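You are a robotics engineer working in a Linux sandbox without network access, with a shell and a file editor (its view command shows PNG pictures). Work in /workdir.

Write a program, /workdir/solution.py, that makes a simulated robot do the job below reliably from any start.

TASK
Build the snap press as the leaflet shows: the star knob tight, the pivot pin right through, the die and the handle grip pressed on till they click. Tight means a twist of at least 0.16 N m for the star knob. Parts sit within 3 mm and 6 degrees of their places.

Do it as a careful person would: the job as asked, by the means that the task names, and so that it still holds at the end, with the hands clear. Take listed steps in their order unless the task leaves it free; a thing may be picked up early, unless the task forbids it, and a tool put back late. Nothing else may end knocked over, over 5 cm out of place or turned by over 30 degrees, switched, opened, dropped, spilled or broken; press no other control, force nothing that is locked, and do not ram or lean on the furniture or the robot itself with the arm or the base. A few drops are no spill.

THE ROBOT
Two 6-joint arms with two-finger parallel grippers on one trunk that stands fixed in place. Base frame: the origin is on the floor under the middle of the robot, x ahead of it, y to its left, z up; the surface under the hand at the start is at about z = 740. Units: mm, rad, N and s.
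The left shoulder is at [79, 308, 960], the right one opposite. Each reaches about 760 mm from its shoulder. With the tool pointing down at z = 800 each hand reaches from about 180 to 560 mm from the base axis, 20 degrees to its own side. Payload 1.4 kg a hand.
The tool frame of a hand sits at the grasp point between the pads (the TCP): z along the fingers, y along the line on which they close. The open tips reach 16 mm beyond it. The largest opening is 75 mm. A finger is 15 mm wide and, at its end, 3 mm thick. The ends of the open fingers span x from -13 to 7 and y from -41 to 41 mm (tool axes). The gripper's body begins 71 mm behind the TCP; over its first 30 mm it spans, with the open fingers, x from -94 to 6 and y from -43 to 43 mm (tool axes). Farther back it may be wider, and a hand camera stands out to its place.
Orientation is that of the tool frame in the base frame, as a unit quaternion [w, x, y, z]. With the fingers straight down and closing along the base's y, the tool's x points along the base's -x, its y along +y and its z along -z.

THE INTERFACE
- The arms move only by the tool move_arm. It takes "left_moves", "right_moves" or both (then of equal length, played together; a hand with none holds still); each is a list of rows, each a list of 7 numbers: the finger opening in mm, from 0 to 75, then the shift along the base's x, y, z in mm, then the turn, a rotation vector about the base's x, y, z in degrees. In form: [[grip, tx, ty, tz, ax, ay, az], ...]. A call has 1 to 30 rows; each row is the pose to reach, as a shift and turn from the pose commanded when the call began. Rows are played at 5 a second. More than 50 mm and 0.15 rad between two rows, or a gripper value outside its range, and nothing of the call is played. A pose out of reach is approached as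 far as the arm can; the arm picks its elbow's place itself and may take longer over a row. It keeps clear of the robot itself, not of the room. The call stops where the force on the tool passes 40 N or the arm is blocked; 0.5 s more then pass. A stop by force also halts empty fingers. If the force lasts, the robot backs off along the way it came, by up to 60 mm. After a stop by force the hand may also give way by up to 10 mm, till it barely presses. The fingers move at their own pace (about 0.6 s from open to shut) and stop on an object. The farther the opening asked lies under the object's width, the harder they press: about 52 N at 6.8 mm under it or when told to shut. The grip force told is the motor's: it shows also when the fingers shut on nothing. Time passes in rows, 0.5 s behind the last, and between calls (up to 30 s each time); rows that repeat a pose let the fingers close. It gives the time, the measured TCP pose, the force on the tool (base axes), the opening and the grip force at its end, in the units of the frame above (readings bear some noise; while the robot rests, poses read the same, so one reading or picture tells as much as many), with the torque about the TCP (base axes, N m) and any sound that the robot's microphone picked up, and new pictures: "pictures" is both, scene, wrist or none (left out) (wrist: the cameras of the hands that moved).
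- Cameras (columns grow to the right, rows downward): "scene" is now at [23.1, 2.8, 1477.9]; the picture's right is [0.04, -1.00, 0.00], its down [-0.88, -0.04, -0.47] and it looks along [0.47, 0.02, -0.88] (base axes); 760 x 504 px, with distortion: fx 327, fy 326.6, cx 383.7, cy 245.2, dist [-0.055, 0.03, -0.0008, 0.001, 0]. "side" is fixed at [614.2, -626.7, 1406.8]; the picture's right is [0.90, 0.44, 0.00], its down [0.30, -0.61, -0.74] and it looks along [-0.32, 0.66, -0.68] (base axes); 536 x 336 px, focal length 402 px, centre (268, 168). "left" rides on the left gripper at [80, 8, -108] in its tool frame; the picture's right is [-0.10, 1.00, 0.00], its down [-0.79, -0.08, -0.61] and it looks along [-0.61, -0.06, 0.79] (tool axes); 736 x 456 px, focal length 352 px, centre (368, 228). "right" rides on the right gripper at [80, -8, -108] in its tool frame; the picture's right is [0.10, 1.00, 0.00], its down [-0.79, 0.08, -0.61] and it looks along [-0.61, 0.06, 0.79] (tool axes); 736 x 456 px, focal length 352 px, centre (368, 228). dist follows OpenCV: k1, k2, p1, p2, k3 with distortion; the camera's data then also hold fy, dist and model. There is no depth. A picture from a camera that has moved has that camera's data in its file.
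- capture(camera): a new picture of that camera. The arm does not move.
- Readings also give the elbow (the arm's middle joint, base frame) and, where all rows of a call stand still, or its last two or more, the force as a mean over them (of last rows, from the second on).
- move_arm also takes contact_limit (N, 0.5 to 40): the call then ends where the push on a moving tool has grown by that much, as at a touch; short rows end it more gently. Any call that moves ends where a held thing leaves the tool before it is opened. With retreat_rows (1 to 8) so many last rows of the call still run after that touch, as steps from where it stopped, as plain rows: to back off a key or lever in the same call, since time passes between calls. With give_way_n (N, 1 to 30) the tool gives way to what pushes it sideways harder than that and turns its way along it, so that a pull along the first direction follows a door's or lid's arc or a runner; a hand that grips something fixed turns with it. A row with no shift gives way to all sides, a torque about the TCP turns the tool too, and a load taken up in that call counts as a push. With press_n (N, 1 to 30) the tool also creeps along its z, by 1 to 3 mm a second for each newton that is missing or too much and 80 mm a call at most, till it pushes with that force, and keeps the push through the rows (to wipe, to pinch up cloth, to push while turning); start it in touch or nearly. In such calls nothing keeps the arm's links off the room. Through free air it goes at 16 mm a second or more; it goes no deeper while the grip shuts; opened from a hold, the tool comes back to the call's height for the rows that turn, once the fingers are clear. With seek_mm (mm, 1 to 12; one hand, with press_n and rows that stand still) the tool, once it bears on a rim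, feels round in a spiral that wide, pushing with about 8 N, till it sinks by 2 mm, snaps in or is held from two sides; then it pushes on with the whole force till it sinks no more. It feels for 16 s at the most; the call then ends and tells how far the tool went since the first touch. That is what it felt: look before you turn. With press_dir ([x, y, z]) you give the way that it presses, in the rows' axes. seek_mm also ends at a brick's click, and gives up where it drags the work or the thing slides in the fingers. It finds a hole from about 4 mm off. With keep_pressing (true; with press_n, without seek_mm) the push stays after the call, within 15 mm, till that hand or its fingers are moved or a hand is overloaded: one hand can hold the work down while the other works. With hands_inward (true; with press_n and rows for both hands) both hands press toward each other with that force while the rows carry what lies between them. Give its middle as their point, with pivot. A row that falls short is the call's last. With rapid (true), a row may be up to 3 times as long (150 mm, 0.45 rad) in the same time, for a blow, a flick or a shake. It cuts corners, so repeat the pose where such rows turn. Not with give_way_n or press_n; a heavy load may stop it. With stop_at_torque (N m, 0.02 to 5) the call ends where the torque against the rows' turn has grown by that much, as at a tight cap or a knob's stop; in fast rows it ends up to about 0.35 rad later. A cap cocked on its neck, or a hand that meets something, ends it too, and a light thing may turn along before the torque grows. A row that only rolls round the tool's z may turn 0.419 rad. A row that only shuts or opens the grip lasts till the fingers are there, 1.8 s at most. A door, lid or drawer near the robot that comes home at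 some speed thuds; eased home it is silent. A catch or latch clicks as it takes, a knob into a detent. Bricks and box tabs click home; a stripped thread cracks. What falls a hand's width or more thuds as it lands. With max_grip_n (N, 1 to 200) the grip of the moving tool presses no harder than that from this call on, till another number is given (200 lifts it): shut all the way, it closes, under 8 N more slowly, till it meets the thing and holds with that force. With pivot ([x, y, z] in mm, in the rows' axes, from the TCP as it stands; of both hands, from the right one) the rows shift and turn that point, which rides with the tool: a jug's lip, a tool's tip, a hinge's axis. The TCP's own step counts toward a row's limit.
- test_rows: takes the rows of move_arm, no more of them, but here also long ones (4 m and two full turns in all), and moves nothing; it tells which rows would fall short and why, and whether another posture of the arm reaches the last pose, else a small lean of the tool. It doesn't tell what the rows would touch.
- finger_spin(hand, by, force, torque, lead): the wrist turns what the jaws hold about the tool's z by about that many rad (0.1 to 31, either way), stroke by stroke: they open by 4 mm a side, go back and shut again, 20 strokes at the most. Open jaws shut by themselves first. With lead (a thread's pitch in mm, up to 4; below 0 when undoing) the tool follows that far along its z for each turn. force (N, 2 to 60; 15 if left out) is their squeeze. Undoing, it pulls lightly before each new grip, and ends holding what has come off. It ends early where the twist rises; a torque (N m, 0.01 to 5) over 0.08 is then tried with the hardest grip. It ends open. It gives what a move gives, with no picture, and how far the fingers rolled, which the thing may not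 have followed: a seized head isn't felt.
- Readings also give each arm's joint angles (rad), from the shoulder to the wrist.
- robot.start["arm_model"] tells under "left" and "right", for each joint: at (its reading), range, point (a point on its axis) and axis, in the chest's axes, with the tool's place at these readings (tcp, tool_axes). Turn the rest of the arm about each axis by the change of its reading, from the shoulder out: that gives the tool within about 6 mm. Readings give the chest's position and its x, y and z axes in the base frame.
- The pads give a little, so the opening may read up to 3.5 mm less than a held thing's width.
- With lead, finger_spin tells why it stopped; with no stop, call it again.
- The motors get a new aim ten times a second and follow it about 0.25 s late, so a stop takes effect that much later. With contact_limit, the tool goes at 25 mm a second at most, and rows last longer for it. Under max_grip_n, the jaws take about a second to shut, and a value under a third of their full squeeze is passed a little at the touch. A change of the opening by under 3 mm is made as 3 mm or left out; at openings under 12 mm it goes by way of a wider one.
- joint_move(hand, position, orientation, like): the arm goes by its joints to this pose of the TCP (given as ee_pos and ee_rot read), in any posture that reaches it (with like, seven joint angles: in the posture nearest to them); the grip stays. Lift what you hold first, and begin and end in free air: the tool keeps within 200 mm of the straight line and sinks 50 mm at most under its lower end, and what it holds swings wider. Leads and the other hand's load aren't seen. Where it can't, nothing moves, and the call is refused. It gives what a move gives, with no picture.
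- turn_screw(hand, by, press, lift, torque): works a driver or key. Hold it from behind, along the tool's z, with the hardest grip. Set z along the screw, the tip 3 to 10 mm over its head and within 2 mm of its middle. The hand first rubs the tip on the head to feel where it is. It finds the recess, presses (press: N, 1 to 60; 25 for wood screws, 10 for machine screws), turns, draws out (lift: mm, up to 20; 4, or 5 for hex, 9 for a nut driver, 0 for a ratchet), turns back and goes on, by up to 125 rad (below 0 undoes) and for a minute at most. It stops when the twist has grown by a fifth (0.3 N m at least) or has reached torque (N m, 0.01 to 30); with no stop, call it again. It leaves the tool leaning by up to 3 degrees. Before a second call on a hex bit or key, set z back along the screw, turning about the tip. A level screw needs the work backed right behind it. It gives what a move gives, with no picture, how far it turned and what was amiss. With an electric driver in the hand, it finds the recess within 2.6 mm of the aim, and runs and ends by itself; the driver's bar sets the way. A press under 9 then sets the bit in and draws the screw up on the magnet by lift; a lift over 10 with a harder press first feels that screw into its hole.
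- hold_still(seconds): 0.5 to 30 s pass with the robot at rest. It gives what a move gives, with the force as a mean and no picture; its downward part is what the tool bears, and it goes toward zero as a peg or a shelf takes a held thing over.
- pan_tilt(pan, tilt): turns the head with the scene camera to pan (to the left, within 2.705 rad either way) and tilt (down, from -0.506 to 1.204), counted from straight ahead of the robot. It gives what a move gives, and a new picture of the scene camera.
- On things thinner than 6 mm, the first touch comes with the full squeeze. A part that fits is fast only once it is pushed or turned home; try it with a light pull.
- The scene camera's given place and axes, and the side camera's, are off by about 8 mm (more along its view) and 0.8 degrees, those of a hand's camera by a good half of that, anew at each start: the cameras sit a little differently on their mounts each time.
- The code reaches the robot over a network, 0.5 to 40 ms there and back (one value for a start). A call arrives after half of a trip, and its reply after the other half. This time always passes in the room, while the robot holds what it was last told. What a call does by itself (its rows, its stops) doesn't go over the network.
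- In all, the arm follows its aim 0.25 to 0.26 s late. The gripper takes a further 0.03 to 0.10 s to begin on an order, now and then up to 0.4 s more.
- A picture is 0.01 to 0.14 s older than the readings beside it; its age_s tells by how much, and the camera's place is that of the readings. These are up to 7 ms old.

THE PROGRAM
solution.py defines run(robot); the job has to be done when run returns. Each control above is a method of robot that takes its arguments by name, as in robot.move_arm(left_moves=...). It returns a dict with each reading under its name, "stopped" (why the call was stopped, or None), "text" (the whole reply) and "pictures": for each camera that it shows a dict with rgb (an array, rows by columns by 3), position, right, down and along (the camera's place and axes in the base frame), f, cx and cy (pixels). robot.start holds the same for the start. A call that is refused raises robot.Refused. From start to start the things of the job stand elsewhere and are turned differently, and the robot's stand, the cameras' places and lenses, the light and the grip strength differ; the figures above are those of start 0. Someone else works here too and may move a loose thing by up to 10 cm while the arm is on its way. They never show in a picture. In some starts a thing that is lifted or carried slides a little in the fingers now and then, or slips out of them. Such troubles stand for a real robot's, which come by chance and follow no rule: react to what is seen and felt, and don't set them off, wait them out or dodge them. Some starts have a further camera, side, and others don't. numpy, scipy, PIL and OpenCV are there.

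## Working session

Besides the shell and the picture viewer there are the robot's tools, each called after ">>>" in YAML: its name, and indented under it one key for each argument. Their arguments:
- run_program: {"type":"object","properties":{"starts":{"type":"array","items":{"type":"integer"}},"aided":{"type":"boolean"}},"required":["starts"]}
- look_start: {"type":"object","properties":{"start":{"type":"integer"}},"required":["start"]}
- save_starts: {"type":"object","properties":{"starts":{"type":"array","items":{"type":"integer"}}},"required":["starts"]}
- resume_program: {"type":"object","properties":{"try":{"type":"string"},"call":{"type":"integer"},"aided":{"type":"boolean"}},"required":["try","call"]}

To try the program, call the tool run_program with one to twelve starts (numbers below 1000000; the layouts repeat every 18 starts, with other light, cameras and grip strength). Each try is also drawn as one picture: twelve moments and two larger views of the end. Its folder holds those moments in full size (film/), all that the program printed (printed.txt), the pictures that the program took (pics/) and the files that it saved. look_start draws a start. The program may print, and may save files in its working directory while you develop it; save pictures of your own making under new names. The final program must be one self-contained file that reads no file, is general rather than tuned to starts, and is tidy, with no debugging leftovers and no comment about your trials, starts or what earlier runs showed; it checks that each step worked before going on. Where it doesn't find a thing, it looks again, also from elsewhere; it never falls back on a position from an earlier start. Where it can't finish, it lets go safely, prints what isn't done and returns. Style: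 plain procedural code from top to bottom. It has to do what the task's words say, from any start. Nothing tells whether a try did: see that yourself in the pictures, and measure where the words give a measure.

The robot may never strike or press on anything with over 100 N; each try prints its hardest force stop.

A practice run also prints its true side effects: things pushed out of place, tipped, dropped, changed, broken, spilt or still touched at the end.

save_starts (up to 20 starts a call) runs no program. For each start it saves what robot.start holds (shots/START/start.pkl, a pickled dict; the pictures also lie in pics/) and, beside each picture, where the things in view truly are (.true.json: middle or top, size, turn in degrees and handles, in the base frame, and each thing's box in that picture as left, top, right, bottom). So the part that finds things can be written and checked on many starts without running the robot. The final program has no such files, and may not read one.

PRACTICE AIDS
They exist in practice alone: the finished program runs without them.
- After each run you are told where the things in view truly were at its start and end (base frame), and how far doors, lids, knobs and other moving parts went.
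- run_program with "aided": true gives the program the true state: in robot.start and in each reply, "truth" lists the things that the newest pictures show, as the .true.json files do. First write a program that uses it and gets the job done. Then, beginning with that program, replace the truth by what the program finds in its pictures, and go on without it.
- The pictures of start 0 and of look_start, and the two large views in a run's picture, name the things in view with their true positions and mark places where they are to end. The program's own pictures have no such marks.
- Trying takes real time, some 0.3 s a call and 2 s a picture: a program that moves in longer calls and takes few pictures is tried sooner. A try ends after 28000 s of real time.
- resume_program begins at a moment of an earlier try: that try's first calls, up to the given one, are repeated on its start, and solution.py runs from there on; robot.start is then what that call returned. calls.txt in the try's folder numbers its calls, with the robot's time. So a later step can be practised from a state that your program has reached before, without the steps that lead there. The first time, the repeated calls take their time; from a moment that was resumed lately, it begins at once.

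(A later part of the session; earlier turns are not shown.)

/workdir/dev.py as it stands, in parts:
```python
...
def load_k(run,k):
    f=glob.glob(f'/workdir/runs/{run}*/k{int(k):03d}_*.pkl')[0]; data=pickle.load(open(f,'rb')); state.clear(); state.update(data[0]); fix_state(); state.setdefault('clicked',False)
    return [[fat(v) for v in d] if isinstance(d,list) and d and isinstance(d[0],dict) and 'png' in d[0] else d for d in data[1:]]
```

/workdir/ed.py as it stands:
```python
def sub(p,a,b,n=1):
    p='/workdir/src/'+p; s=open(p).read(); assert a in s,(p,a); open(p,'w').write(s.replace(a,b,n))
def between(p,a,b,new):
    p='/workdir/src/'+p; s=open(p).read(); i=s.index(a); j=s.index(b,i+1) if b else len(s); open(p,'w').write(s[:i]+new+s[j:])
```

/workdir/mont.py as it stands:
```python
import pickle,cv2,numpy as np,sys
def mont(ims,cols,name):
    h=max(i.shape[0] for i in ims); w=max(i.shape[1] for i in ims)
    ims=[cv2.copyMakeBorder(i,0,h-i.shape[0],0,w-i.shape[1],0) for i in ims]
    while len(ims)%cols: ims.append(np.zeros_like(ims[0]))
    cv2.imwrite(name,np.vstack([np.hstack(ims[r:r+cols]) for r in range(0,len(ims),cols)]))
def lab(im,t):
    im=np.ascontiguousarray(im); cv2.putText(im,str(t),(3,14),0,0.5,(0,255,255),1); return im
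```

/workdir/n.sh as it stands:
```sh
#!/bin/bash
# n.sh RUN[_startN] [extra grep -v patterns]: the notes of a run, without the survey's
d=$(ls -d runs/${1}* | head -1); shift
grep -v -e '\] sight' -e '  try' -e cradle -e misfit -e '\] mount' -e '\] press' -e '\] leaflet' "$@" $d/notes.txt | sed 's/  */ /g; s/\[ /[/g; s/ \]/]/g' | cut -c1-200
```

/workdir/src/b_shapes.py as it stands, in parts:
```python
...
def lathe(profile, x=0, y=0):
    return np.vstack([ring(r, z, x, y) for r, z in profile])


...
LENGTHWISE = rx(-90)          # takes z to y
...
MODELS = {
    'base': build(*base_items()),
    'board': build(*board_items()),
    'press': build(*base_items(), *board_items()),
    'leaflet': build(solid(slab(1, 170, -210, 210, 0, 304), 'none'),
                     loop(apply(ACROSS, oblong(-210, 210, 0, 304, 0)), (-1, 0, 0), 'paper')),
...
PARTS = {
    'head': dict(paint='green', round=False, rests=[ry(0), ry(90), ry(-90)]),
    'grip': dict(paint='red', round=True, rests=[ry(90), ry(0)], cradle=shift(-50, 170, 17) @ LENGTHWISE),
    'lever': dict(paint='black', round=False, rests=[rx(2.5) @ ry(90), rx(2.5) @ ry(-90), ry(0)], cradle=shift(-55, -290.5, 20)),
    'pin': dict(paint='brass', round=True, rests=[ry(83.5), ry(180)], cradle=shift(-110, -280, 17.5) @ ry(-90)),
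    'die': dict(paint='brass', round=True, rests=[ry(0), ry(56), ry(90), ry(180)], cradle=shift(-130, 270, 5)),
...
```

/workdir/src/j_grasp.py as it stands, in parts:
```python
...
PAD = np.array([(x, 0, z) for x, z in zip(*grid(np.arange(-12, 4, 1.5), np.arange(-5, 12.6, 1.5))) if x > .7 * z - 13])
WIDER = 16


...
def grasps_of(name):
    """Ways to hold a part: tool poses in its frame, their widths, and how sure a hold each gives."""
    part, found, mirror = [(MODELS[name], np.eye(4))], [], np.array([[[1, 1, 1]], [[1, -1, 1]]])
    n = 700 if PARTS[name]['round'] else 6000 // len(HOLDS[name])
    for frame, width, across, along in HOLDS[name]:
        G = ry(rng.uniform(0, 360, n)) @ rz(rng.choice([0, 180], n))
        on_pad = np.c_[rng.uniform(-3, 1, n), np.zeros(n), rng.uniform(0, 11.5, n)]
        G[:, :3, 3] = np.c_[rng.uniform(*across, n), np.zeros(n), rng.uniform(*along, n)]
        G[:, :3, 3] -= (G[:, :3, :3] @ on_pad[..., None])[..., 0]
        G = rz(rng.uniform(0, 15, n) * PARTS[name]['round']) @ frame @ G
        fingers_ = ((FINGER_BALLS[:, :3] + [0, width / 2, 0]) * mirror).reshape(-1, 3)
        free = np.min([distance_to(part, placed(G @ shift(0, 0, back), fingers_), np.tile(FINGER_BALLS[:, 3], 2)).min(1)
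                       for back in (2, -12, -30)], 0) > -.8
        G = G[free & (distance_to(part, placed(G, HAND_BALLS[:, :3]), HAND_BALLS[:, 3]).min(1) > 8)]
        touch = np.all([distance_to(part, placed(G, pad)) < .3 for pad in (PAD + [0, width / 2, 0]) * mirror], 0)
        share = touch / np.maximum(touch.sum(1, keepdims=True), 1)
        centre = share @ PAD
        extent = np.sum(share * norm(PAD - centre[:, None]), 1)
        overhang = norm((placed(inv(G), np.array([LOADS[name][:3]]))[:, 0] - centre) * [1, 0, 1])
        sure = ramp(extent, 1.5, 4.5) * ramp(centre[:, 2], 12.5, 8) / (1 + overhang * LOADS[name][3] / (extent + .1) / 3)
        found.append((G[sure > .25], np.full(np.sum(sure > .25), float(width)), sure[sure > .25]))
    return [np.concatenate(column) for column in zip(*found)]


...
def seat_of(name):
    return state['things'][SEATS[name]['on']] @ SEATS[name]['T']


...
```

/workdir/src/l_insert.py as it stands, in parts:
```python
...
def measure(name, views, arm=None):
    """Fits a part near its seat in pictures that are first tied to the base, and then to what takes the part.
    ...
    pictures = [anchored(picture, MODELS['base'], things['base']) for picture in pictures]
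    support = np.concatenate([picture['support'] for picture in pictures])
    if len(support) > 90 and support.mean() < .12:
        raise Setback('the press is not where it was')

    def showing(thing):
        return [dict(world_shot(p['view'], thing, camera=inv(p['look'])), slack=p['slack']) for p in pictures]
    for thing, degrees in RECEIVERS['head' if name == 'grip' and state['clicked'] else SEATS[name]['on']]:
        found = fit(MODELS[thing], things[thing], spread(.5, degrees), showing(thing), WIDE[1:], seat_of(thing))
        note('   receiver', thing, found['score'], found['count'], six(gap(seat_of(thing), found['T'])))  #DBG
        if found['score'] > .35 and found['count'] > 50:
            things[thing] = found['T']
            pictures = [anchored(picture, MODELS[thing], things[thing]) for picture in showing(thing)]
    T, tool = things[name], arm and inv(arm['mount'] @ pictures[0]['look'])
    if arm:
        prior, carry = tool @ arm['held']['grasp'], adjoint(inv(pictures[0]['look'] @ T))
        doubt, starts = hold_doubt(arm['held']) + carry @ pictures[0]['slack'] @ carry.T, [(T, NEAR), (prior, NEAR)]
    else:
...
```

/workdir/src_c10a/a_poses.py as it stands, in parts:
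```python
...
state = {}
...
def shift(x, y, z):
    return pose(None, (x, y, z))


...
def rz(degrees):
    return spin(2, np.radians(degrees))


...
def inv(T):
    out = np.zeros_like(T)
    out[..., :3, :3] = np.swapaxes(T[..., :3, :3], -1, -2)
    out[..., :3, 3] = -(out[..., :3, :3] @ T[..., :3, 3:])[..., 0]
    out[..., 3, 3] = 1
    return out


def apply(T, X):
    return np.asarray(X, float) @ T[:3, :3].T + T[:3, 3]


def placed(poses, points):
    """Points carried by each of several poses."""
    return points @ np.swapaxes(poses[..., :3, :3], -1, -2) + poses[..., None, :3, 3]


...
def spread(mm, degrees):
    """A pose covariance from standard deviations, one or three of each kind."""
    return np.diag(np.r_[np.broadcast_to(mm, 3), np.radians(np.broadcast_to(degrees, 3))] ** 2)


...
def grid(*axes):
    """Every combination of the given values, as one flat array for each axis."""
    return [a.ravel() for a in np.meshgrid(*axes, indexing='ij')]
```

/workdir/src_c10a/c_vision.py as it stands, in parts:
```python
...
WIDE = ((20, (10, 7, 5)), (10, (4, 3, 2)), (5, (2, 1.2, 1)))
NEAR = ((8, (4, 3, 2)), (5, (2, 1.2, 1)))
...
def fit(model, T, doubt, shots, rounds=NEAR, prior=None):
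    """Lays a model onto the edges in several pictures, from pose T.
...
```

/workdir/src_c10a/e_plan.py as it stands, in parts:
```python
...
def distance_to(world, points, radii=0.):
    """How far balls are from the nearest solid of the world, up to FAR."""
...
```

View /workdir/v/a.png

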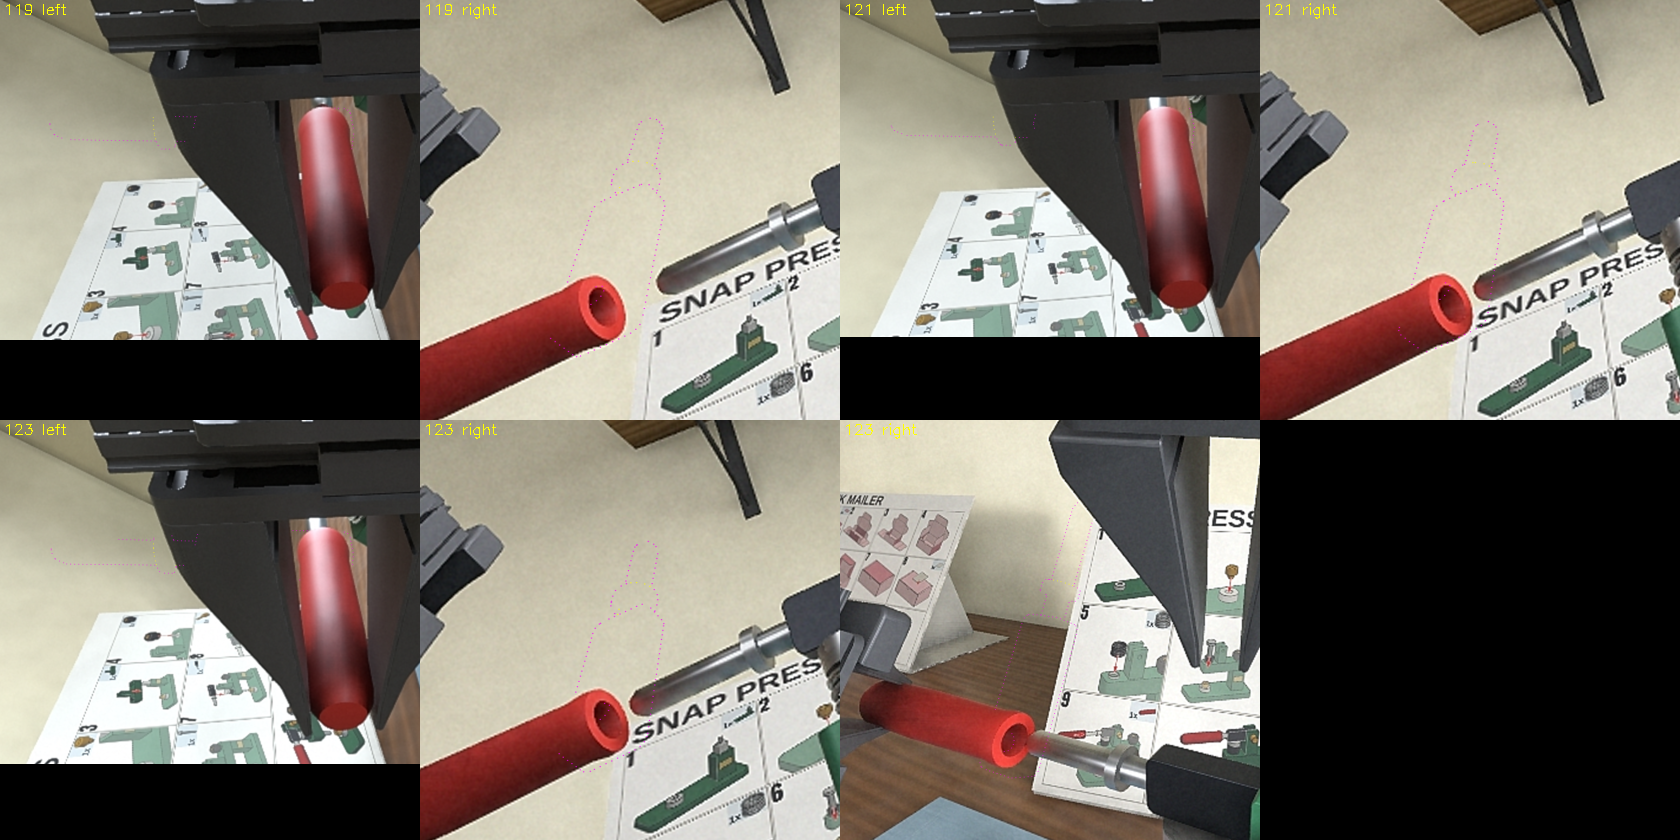

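```bash
cd /workdir && python3 - <<'E'
from ed import sub
sub('l_insert.py','''        found = fit(MODELS[thing], things[thing], spread(.5, degrees), showing(thing), WIDE[1:], seat_of(thing))
''','''        seat, shown = seat_of(thing), showing(thing)
        starts = [(things[thing], NEAR[1:]), (seat, WIDE[1:])] + [(seat @ rz(yaw * degrees[2]), NEAR[1:]) for yaw in (-1, 0, 1)]
        found = max([fit(MODELS[thing], start, spread(.5, degrees), shown, rounds, seat) for start, rounds in starts], key=merit)
''')
E
cat > t45.py <<'E'
from dev import *
import dev,sys,time,io,contextlib
np.set_printoptions(precision=2,suppress=True,linewidth=200)
def keep(*a): return ''
dev.keep=keep
for run,ks in [('046_start120',[119,121,123,125,127,129,131,133,135,137,139,141,143,145])]:
  for k in ks:
    views,T0,T1=load_k(run,k); state['clicked']=False
    arm=state['arms']['left']; s=io.StringIO(); t=time.time()
    with contextlib.redirect_stdout(s): f=measure('grip',views,arm)
    print(k,'%.1f'%(time.time()-t),[l.strip() for l in s.getvalue().split('\n') if 'receiver' in l])
E
python3 t45.py
```

```text
119 0.3 ['receiver head 0.53 144 [ 0.4  0.4  0.4  0.5 -2.  -2.7]', 'receiver lever 0.88 80 [ 0.3  0.4 -1.1 -1.8  0.   2.3]']
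121 0.3 ['receiver head 0.51 151 [ 0.3  0.5  0.4  0.3 -2.  -1.5]', 'receiver lever 0.85 80 [ 0.3  0.3 -1.  -1.6  0.   1.2]']
123 0.4 ['receiver head 0.64 235 [ 0.1  0.1  0.  -0.4  0.  -0.9]', 'receiver lever 0.81 223 [ 0.5  0.1 -0.6 -1.1 -0.4 -0.7]']
125 0.3 ['receiver head 0.72 98 [-0.  -0.   0.1 -0.2  0.1 -0.5]', 'receiver lever 0.77 139 [ 0.1 -1.1 -0.3 -0.5 -0.1 -2.1]']
127 0.3 ['receiver head 0.73 99 [ 0.  -0.   0.2 -0.2  0.1 -0.5]', 'receiver lever 0.79 138 [ 0.1 -1.2 -0.3 -0.4 -0.1 -2.1]']
129 0.3 ['receiver head 0.73 98 [ 0.   0.   0.2 -0.2  0.1 -0.5]', 'receiver lever 0.79 145 [ 0.1 -1.2 -0.3 -0.4 -0.  -2. ]']
131 0.4 ['receiver head 0.74 93 [ 0.   0.   0.1 -0.3  0.1 -0.7]', 'receiver lever 0.73 295 [ 0.1 -1.4 -0.2 -0.3 -0.2 -2.1]']
133 0.2 ['receiver head 0.38 6 [ 0.  0.  0.  0. -0.  0.]', 'receiver lever 0.68 153 [ 0.2 -0.3  0.1 -0.3  0.3 -2.7]']
135 0.2 ['receiver head 0.48 7 [ 0.   0.  -0.  -0.   0.  -0.7]', 'receiver lever 0.67 155 [ 0.2 -0.3  0.1 -0.3  0.2 -2.7]']
137 0.3 ['receiver head 0.69 141 [-0.1 -0.1  0.1 -0.1 -0.1 -1.6]', 'receiver lever 0.74 286 [ 0.2 -1.1 -0.4 -0.5  0.2 -1.8]']
139 0.3 ['receiver head 0.68 144 [-0.2 -0.2  0.  -0.1 -0.1 -1.5]', 'receiver lever 0.78 129 [ 0.1 -1.  -0.5 -0.4 -0.1 -2.5]']
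141 0.3 ['receiver head 0.68 145 [-0.1 -0.2  0.1 -0.1 -0.1 -1.5]', 'receiver lever 0.8 130 [ 0.1 -1.  -0.5 -0.4 -0.1 -2.5]']
143 0.4 ['receiver head 0.66 150 [-0.1 -0.2  0.1 -0.2 -0.1 -1.6]', 'receiver lever 0.76 251 [ 0.1 -1.  -0.4 -0.5 -0.5 -2.6]']
145 0.2 ['receiver head 0.42 13 [ 0.1 -0.1 -0.1 -0.   0.1 -0.4]', 'receiver lever 0.75 126 [ 0.1 -0.2 -0.  -0.4 -0.5 -2.2]']
```

```bash
cd /workdir && cat > t46.py <<'E'
from dev import *
import time
for n in PARTS:
    t=time.time(); G,w,s=grasps_of(n); print(n,len(G),{float(x):int((w==x).sum()) for x in set(w)},round(float(s.mean()),2),round(time.time()-t,1))
E
python3 t46.py; python3 - <<'E'
from ed import sub
sub('j_grasp.py','''WIDER = 16
''','''FACE = np.array([(x, 0, z) for x, z in zip(*grid(np.arange(-24, 6.1, 3), np.arange(-6, 15.1, 3))) if x > .93 * z - 20.5])
WIDER = 16
''')
sub('j_grasp.py','''        touch = np.all([distance_to(part, placed(G, pad))''','''        G = G[distance_to(part, placed(G, ((FACE + [0, width / 2, 0]) * mirror).reshape(-1, 3))).min(1) > -.8]
        touch = np.all([distance_to(part, placed(G, pad))''')
E
python3 t46.py; for s in 120 136; do ./n.sh 046_start$s -e anchor -e 'hold ' -e '  feed' | awk '/DONE head/{f=1} /DONE knob/{f=0} f' | cut -c1-150 | awk '/stroke /{n++; if(n%6!=1) next} 1'; done
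```

```text
head 3066 {38.0: 1106, 28.0: 1057, 30.0: 903} 0.56 0.5
grip 1163 {23.0: 1163} 0.87 0.1
lever 3118 {24.0: 755, 10.9: 1692, 11.4: 671} 0.68 0.4
pin 600 {15.0: 600} 0.57 0.0
die 654 {22.0: 654} 0.61 0.0
ram 630 {16.2: 163, 29.0: 467} 0.47 0.1
spring 687 {28.0: 687} 0.82 0.0
knob 698 {31.0: 698} 0.84 0.0
head 3066 {38.0: 1106, 28.0: 1057, 30.0: 903} 0.56 0.6
grip 1163 {23.0: 1163} 0.87 0.1
lever 3092 {24.0: 755, 10.9: 1667, 11.4: 670} 0.68 0.5
pin 600 {15.0: 600} 0.57 0.1
die 654 {22.0: 654} 0.61 0.1
ram 628 {16.2: 161, 29.0: 467} 0.46 0.1
spring 687 {28.0: 687} 0.82 0.0
knob 698 {31.0: 698} 0.84 0.1
[147 63] DONE head k030@213 [-0.4 -0.4 0.6 -1.3 0.1 -0.2] False
[147 66] plan knob left direct score 0.99 start 1.0 goal 1.0 sure 0.99 w 31.0 lean 33.59 best [1. 1.] [1. 1.]
[150 67] last look knob k031@217 0.59 96 [0.65 1.15 0.26]
[155 67] at grasp [0.5 -0.2 1.1 0.1 -0. 0.] [-0.1 1.1 0.] 32.8
[159 70] watch [-111.89 -83.76 -64.62] own [-29.63 126.05 62.9] 958
[161 70] measure knob k035@233 0.51 [119, 93] [0.46 0.58] by [-1.8 0.2 -1.6 -0.2 -0.3 -0.1] seat [-0.5 -2. 34.9 0.4 0. 0.] sd [0.38 0.65 0.44]
[166 71] measure knob k037@240 0.52 [119, 91] [0.47 0.61] by [0.3 0.1 0.3 0. -0.1 -0.] seat [-0.4 0.8 38.2 0. 0.2 0.] sd [0.38 0.65 0.46]
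[168 71] measure knob k039@244 0.48 [93, 104] [0.4 0.56] by [-0. -0.5 0.6 -0. 0.1 0.] seat [1.2 0.3 26.3 -0.2 -0.3 0.] sd [0.36 0.63 0.4]
[170 73] watch [52.35 -227.34 113.43] own [-113.82 -84.54 -70.9] 966
[170 73] measure knob k041@250 0.52 [95, 104, 64] [0.42 0.52 0.72] by [0.2 -1.3 0.7 0.1 0.2 0.2] seat [2. 0.8 26.6 -0.5 -0.2 0.] sd [0.34 0.44 0.35]
[182 73] eased [-1.1 -0.2 8.6 -0.1 -0. 0.3] [-3.25 -2.44 0.8]
[182 74] slid2? 0.47 0.31 0.47 0.31 [-0.2 0.4 0.3 -0.3 0.1 -0.]
[182 74] measure knob k043@264 0.47 [50, 63] [0.31 0.62] by [1.5 0.8 -0.1 0.1 0.3 -0.] seat [-0.7 0.2 8.4 -0.2 -0.1 0.] sd [1.29 0.63 0.88]
[185 75] measure knob k044@269 0.55 [64, 67] [0.56 0.57] by [-0.4 0.4 -0.3 0.4 -0.6 2.] seat [-0.1 0.5 8.3 0.2 0.4 -0.] sd [1.3 0.66 0.92]
[185 75] strokes right [103.79 63.79] 40.0
[191 75] stroke 7.5 0.06 33.5 [-2. 0.2 -0. 0.4 0.2 0.2]
[221 75] stroke 6.67 0.03 33.5 [1.5 -0.8 -0.5 0.1 -0.3 0.7]
[251 76] stroke 5.83 0.07 33.1 [2. -0.9 0.5 0.1 -0.4 0.5]
[281 76] stroke 5.0 0.05 32.4 [1.2 -1.1 -0.3 0.1 -0.6 0.6]
[311 76] stroke 4.17 0.11 31.7 [1.9 -1.5 -0.4 0.4 -0.6 0.4]
[341 76] stroke 3.33 0.08 31.3 [4.2 -0.6 0.3 0.1 -0.8 0.5]
[371 77] stroke 2.5 0.04 32.8 [1.6 -1.6 -0.6 0.4 -0.4 0.3]
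[401 77] stroke 1.67 0.06 33.5 [1.9 -1.1 -0.1 0.2 -0.7 0.5]
[431 77] stroke 0.83 0.05 33.5 [2.4 -1.1 1.2 0.2 -0.7 0.5]
[461 78] stroke -0.0 0.07 32.8 [2.2 -1.3 -0.1 0.1 -0.5 0.4]
[476 78] firm 101.29 0.4 [2. -0.7 1.1 -0.7 -0.3 1.5]
[477 78] firm 100.29 0.45 [2.3 -0.5 1.1 -0.8 -0.5 1.8]
[478 78] firm 99.29 0.64 [2.8 -0.6 1.5 -0.9 -0.7 2.1]
[484 79] watch [-181.63 -46.67 80.91] own [-346.8 398.1 233.49] 1020
[486 79] watch [-1.82 -11.48 166.9] own [-183.63 -44.41 81.54] 451
[486 80] measure knob k045@575 0.61 [101, 127] [0.7 0.55] by [-2.5 -0.7 2.5 -0.3 1. 2.7] seat [-2.5 -0.7 2.5 -0.3 1. 0.] sd [0.86 0.48 0.64]
[159 66] DONE head k034@232 [0.3 -0.7 1.4 -1.8 -0.1 0.] False
[159 71] plan knob left direct score 0.99 start 1.0 goal 1.0 sure 0.99 w 31.0 lean 19.39 best [1. 1.] [1. 1.]
[164 71] last look knob k035@238 0.63 98 [0.7 0.56 0.48]
[169 71] at grasp [0.3 -0. -0.1 -0. -0.1 -0.] [0.2 0.8 0.4] 32.0
[173 72] watch [-126.63 36.12 -67.06] own [-31.14 111.89 97.57] 742
[175 74] slid2? 0.41 0.2 0.43 0.2 [-0.7 -0.7 -1.7 0.5 -0.7 -0.2]
[175 74] measure knob k039@254 0.41 [118, 95] [0.59 0.2] by [-0.4 0.4 0.9 0.3 -0.4 0.1] seat [0.4 0.5 38.3 0.4 0.2 -0.] sd [0.48 0.36 0.46]
[176 75] slid2? 0.45 0.26 0.48 0.34 [-0.8 -0.4 -5.9 0.3 -0.2 0.]
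[176 75] measure knob k041@257 0.45 [116, 93] [0.61 0.26] by [-0.2 -0. 1. 0.1 0.2 -0.4] seat [0.9 -0.3 26.1 0. -0. -0.] sd [0.53 0.36 0.52]
[179 77] watch [-44.27 -140.63 -49.24] own [-125.9 38.3 -73.58] 777
[179 79] slid2? 0.45 0.25 0.46 0.25 [-0.6 -0.1 0.7 0.2 0.2 -0.2]
[179 79] measure knob k043@264 0.45 [112, 95, 99] [0.59 0.25 0.52] by [-0.8 -0.1 -1.8 0.1 0. 0.5] seat [1.1 -0.7 23.7 -0.1 0.1 0.] sd [0.35 0.26 0.31]
[190 79] eased [-0.5 -0. 11.7 -0.1 0.4 -0.1] [2.95 4.91 -2.2]
[190 79] measure knob k045@277 0.56 [97, 85] [0.6 0.55] by [-0.8 0.3 -1. -0.2 -1.3 -0.3] seat [0.1 -1.4 10.6 0.9 -0.1 -0.] sd [0.61 0.45 0.6]
[196 79] measure knob k047@285 0.58 [106, 96] [0.61 0.57] by [1.1 -0.9 0.2 -0. 0.4 0.1] seat [1.5 2.3 25.8 -0.2 -0.4 0.] sd [0.55 0.34 0.43]
[199 81] watch [-153.84 50.63 -74.5] own [-45.89 -141.98 -48.63] 764
[199 82] slid2? 0.46 0.25 0.47 0.24 [0.1 0.3 -1. 0.4 0.6 0.]
[199 82] measure knob k049@292 0.46 [112, 95, 80] [0.6 0.5 0.25] by [1.4 -0.4 1.6 0.1 0.6 0.1] seat [1.4 3.7 27.3 -0.7 -0.4 -0.] sd [0.35 0.28 0.32]
[212 82] eased [0.2 0.4 8.6 -0.2 0.1 -0.1] [2.11 2.13 -0.5]
[212 84] slid2? 0.51 0.32 0.51 0.29 [0.8 -0.1 -2.3 0.4 -0.4 0.]
[212 84] measure knob k051@307 0.51 [96, 61] [0.65 0.32] by [0.5 0.2 0.9 -0.2 0.1 -0.] seat [-0.7 0.6 9.5 -0.1 -0.5 0.] sd [0.54 0.51 0.53]
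[215 84] measure knob k052@312 0.44 [88, 78] [0.59 0.29] by [0.3 0.5 -0.5 0.7 0.7 -3.6] seat [-0.9 1.2 9.5 -0.8 -0. 0.] sd [0.66 0.97 0.61]
[215 84] strokes left [-71.87 -111.87] 10.0
[221 84] stroke 7.5 0.05 32.4 [-0.7 -0.6 -1.6 -0.4 0. 0.6]
[251 85] stroke 6.67 0.06 33.1 [-0.4 -0.1 -0.8 -0.2 -0.2 0.5]
[281 85] stroke 5.83 0.03 33.1 [1.4 -0.5 -2.7 -0.2 -0.4 0.4]
[311 85] stroke 5.0 0.03 32.0 [-0.1 -0.4 -1.3 -0.1 -0.3 0.4]
[341 85] stroke 4.17 0.03 31.7 [-0.8 -0.4 0.2 -0. -0.3 0.7]
[371 86] stroke 3.33 0.06 33.1 [-0.9 -0.4 -0.7 -0. -0. 0.4]
[401 86] stroke 2.5 0.03 33.5 [-0.7 -1. -2.7 -0.2 -0.2 0.3]
[431 86] stroke 1.67 0.07 32.8 [-1.3 -0.3 -2.1 0.1 -0.1 0.1]
[461 87] stroke 0.83 0.03 31.3 [0.2 -0.5 -1.3 0.1 -0.2 0.3]
[491 87] stroke -0.0 0.16 31.3 [-2.6 -0.5 -1.1 0.2 0.4 1.3]
[496 87] firm -74.37 0.17 [0.6 -0.8 -0.8 0.1 -0.2 1.2]
[497 87] firm -75.37 0.2 [1. -0.6 -0.5 0.1 -0.3 1.3]
[498 87] firm -76.37 0.25 [0.7 0. -0.1 0.2 -0.3 1.5]
[499 87] firm -77.37 0.2 [0.6 -0.3 -0.5 0.2 -0.1 1.6]
[500 87] firm -78.37 0.17 [1. -0.8 -0.6 0. -0.2 1.4]
[501 87] firm -79.37 0.23 [0.7 -0.5 -0.4 0.1 -0.1 1.8]
[502 87] firm -80.37 0.25 [0.1 -0.2 -0.7 0.1 -0.1 1.9]
[503 87] firm -81.37 0.25 [0.8 -0.4 -0.6 0.1 -0.2 1.8]
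[504 87] firm -82.37 0.24 [0.6 -0.5 -0.6 0.1 -0.2 1.8]
[505 87] firm -83.37 0.26 [0.7 -0.4 -0.6 0.1 -0.2 1.7]
[506 87] firm -84.37 0.22 [0.5 -0.5 -0.6 0.1 -0.1 1.9]
[507 87] firm -85.37 0.27 [0.5 -0.5 -0.6 0.1 -0.2 2.1]
[508 87] firm -86.37 0.22 [0.5 -0.4 -0.6 0.1 -0.2 2.2]
[509 87] firm -87.37 0.29 [0.3 -0.2 -0.3 0.1 -0.2 1.8]
[510 87] firm -88.37 0.21 [0.3 -0.3 -0.5 0.1 -0.2 2.]
[511 87] firm -89.37 0.28 [0.4 -0.2 -0.3 0.1 -0.2 2.1]
[512 87] firm -90.37 0.06 [0.2 0. -0.7 0.1 -0.1 1.]
[513 87] firm -92.87 0.05 [-0.7 0.3 -0.4 0.2 -0.1 0.5]
[514 87] firm -95.37 0.03 [-0.3 0. -0.4 0.2 -0.1 0.7]
[515 87] firm -97.87 0.01 [-0.5 -0.1 -0.5 0.2 -0.1 0.7]
[516 87] firm -100.37 0.02 [-0.5 -0.1 -0.6 0.2 -0.1 0.7]
[517 87] firm -102.87 0.02 [-0.7 -0.2 -0.3 0.2 -0.2 0.6]
[518 87] firm -105.37 0.02 [-1.2 -0.3 -0.7 0.1 -0.1 0.5]
[519 87] firm -107.87 0.07 [-1.1 -0.5 -0.7 0.1 -0.1 0.6]
[520 87] firm -110.37 0.05 [-1.6 -1. -1.1 -0. 0.1 0.5]
[521 87] firm -112.87 0.06 [-1.3 -0.4 -0.6 0.1 0. 0.2]
[531 87] firm -74.37 0.06 [0.5 -0. -0.7 0.3 0.1 1.]
[532 87] firm -76.87 0.14 [0.3 0.1 -0.8 0.3 0.1 1.2]
[533 87] firm -77.87 0.15 [0.3 0.1 -0.8 0.3 0.1 1.4]
[534 87] firm -78.87 0.16 [0.4 0.2 -0.8 0.3 0. 1.7]
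[535 87] firm -79.87 0.2 [0.4 0.3 -0.7 0.3 0. 2.]
[536 87] firm -80.87 0.23 [0.3 -0. -0.7 0.2 -0. 2.]
[537 87] firm -81.87 0.25 [0.2 0.4 -0.7 0.3 0. 2.1]
[538 87] firm -82.87 0.24 [0.7 0.2 -0. 0.4 -0. 2.1]
[539 87] firm -83.87 0.28 [0.2 0.3 -0.5 0.3 0. 2.5]
[540 87] firm -84.87 0.33 [0.1 0.1 -0.6 0.2 -0. 2.5]
[541 87] firm -85.87 0.35 [0. -0. -1. 0.1 0.1 2.7]
[542 87] firm -86.87 0.36 [-0. 0.1 -0.7 0.2 0. 2.7]
[543 87] firm -87.87 0.39 [-0. -0.2 -1. 0.1 0. 2.9]
[544 87] firm -88.87 0.42 [0.2 0. -0.7 0.2 -0.1 3.1]
[545 87] firm -89.87 0.44 [0.2 0.2 -0.7 0.2 -0.1 3.2]
[546 87] firm -90.87 0.47 [0.2 -0.2 -0.6 0.3 -0.1 3.3]
[547 87] firm -91.87 0.5 [-0.1 -0.4 -1. 0.1 -0. 3.3]
[553 88] watch [-121.47 10.69 88.39] own [2.21 107.48 142.48] 1784
[555 89] watch [-37.9 -277.78 91.86] own [-120.19 11.79 91.18] 70
[555 89] measure knob k053@657 0.55 [148, 53] [0.56 0.56] by [-0.7 0. 0.2 -0.1 0.9 -2.3] seat [-0.7 0. 0.2 -0.1 0.9 -0.] sd [0.53 0.53 0.64]
```

```bash
cd /workdir && cat > t47.py <<'E'
from dev import *
np.set_printoptions(precision=1,suppress=True,linewidth=200)
for run,k in [('046_start114',79),('046_start136',86),('046_start136',90)]:
    v=load_k(run,k)[0][0]; arm=state['arms'][v['hand']]
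    G=inv(state['things']['lever'])@arm['T']@shift(0,0,45)
    print(G[:3].round(2))
    col=apply(inv(G),apply(LENGTHWISE,lathe([(9,70.6),(9,75.6)])))
    print(col[np.abs(col[:,1])>7.5][:,[0,2]].T)
E
python3 t47.py; python3 vk.py 046_start114 79 lever -f
```

```text
[[ 0.   1.   0.2  0.3]
 [ 1.   0.  -0.1 93.5]
 [-0.1  0.2 -1.   6.5]]
[[-21.5 -20.9 -21.2 -21.6 -21.9 -22.2 -22.5 -21.8 -16.5 -16.  -16.3 -16.6 -17.  -17.3 -17.6 -16.9]
 [ 11.2  14.8  12.8  10.5   8.2   5.9   4.    8.8  10.4  14.1  12.    9.8   7.4   5.2   3.2   8.1]]
[[ 0.   1.   0.2 -0.2]
 [ 1.   0.  -0.2 93.2]
 [-0.2  0.2 -1.   6.4]]
[[-20.4 -19.6 -20.  -20.5 -21.  -21.5 -21.9 -20.9 -15.5 -14.7 -15.1 -15.6 -16.1 -16.6 -17.  -16. ]
 [ 12.5  16.   13.9  11.7   9.4   7.2   5.2  10.2  11.5  14.9  12.9  10.6   8.3   6.1   4.2   9.2]]
[[ 0.1  1.   0.1 -1. ]
 [ 0.8  0.  -0.6 95.7]
 [-0.6  0.2 -0.8  1.3]]
[[-18.8 -17.5 -16.4 -17.9 -19.2 -20.6 -22.7 -21.5 -20.2 -14.7 -13.4 -12.3 -13.8 -15.1 -16.5 -18.6 -17.4 -16.1]
 [ 16.8  18.7  20.3  18.1  16.2  14.3  11.3  13.   14.9  14.   15.8  17.4  15.2  13.3  11.4   8.4  10.1  12. ]]
```

View /workdir/v/a.png

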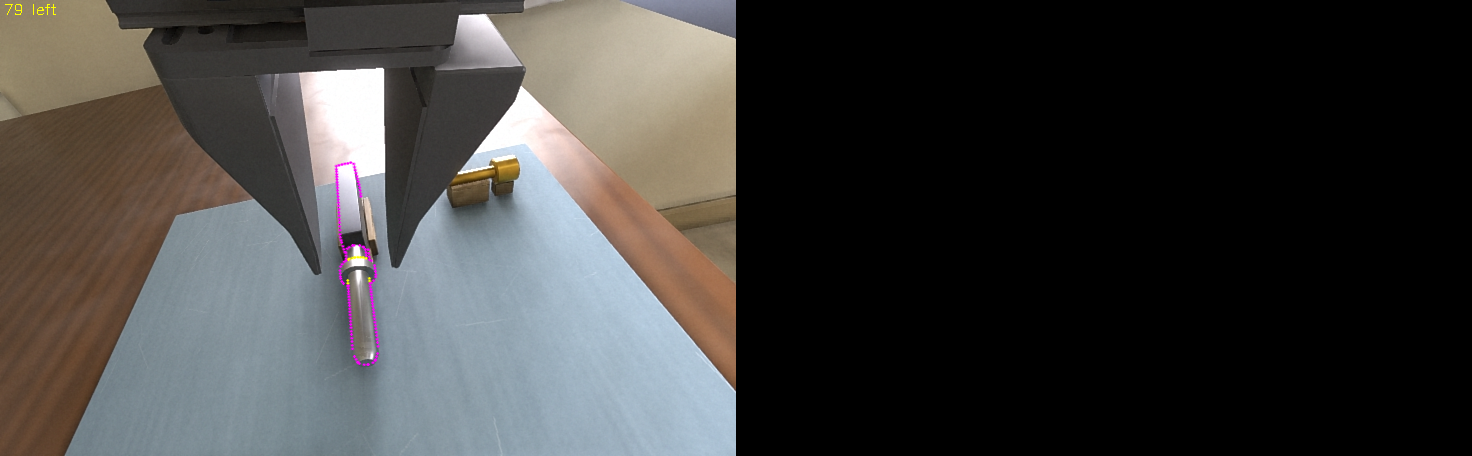

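```bash
cd /workdir && ls && wc -l src/*.py && grep -n "FACE" src/*.py && cat t46.py
```

```text
body.py
build.sh
dbg.py
dev.py
e.py
ed.py
f_base.py
f_crad.py
f_fing.py
f_head.py
f_kin.py
f_kin2.py
f_kin3.py
f_leaf.py
f_press.py
f_small.py
kin.py
lib0.py
mont.py
n.sh
pics
runs
s.sh
sf.py
shapefit.py
shots
solution.py
src
src_c10a
src_c4
src_c8
src_c9
start0
states
summ.py
t1.py
t10.py
t11.py
t12.py
t13.py
t14.py
t15.py
t16.py
t17.py
t18.py
t19.py
t2.py
t20.py
t21.py
t22.py
t23.py
t24.py
t25.py
t26.py
t27.py
t28.py
t29.py
t3.py
t30.py
t31.py
t32.py
t33.py
t34.py
t35.py
t36.py
t37.py
t38.py
t39.py
t4.py
t40.py
t41.py
t42.py
t43.py
t44.py
t45.py
t46.py
t47.py
t5.py
t6.py
t7.py
t8.py
t9.py
tr.py
v
vcore.py
vk.py
vm.py
vz.py
   138 src/a_poses.py
   214 src/b_shapes.py
   182 src/c_vision.py
   114 src/d_arm.py
   145 src/e_plan.py
   192 src/f_move.py
   127 src/g_calib.py
   214 src/h_find.py
   336 src/i_parts.py
   170 src/j_grasp.py
   127 src/k_hold.py
    73 src/k_room.py
   319 src/l_insert.py
    63 src/m_knob.py
   158 src/x_job.py
    56 src/y_debug.py
    12 src/z_run.py
  2640 total
src/j_grasp.py:31:FACE = np.array([(x, 0, z) for x, z in zip(*grid(np.arange(-24, 6.1, 3), np.arange(-6, 15.1, 3))) if x > .93 * z - 20.5])
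src/j_grasp.py:50:        G = G[distance_to(part, placed(G, ((FACE + [0, width / 2, 0]) * mirror).reshape(-1, 3))).min(1) > -.8]
from dev import *
import time
for n in PARTS:
    t=time.time(); G,w,s=grasps_of(n); print(n,len(G),{float(x):int((w==x).sum()) for x in set(w)},round(float(s.mean()),2),round(time.time()-t,1))
```

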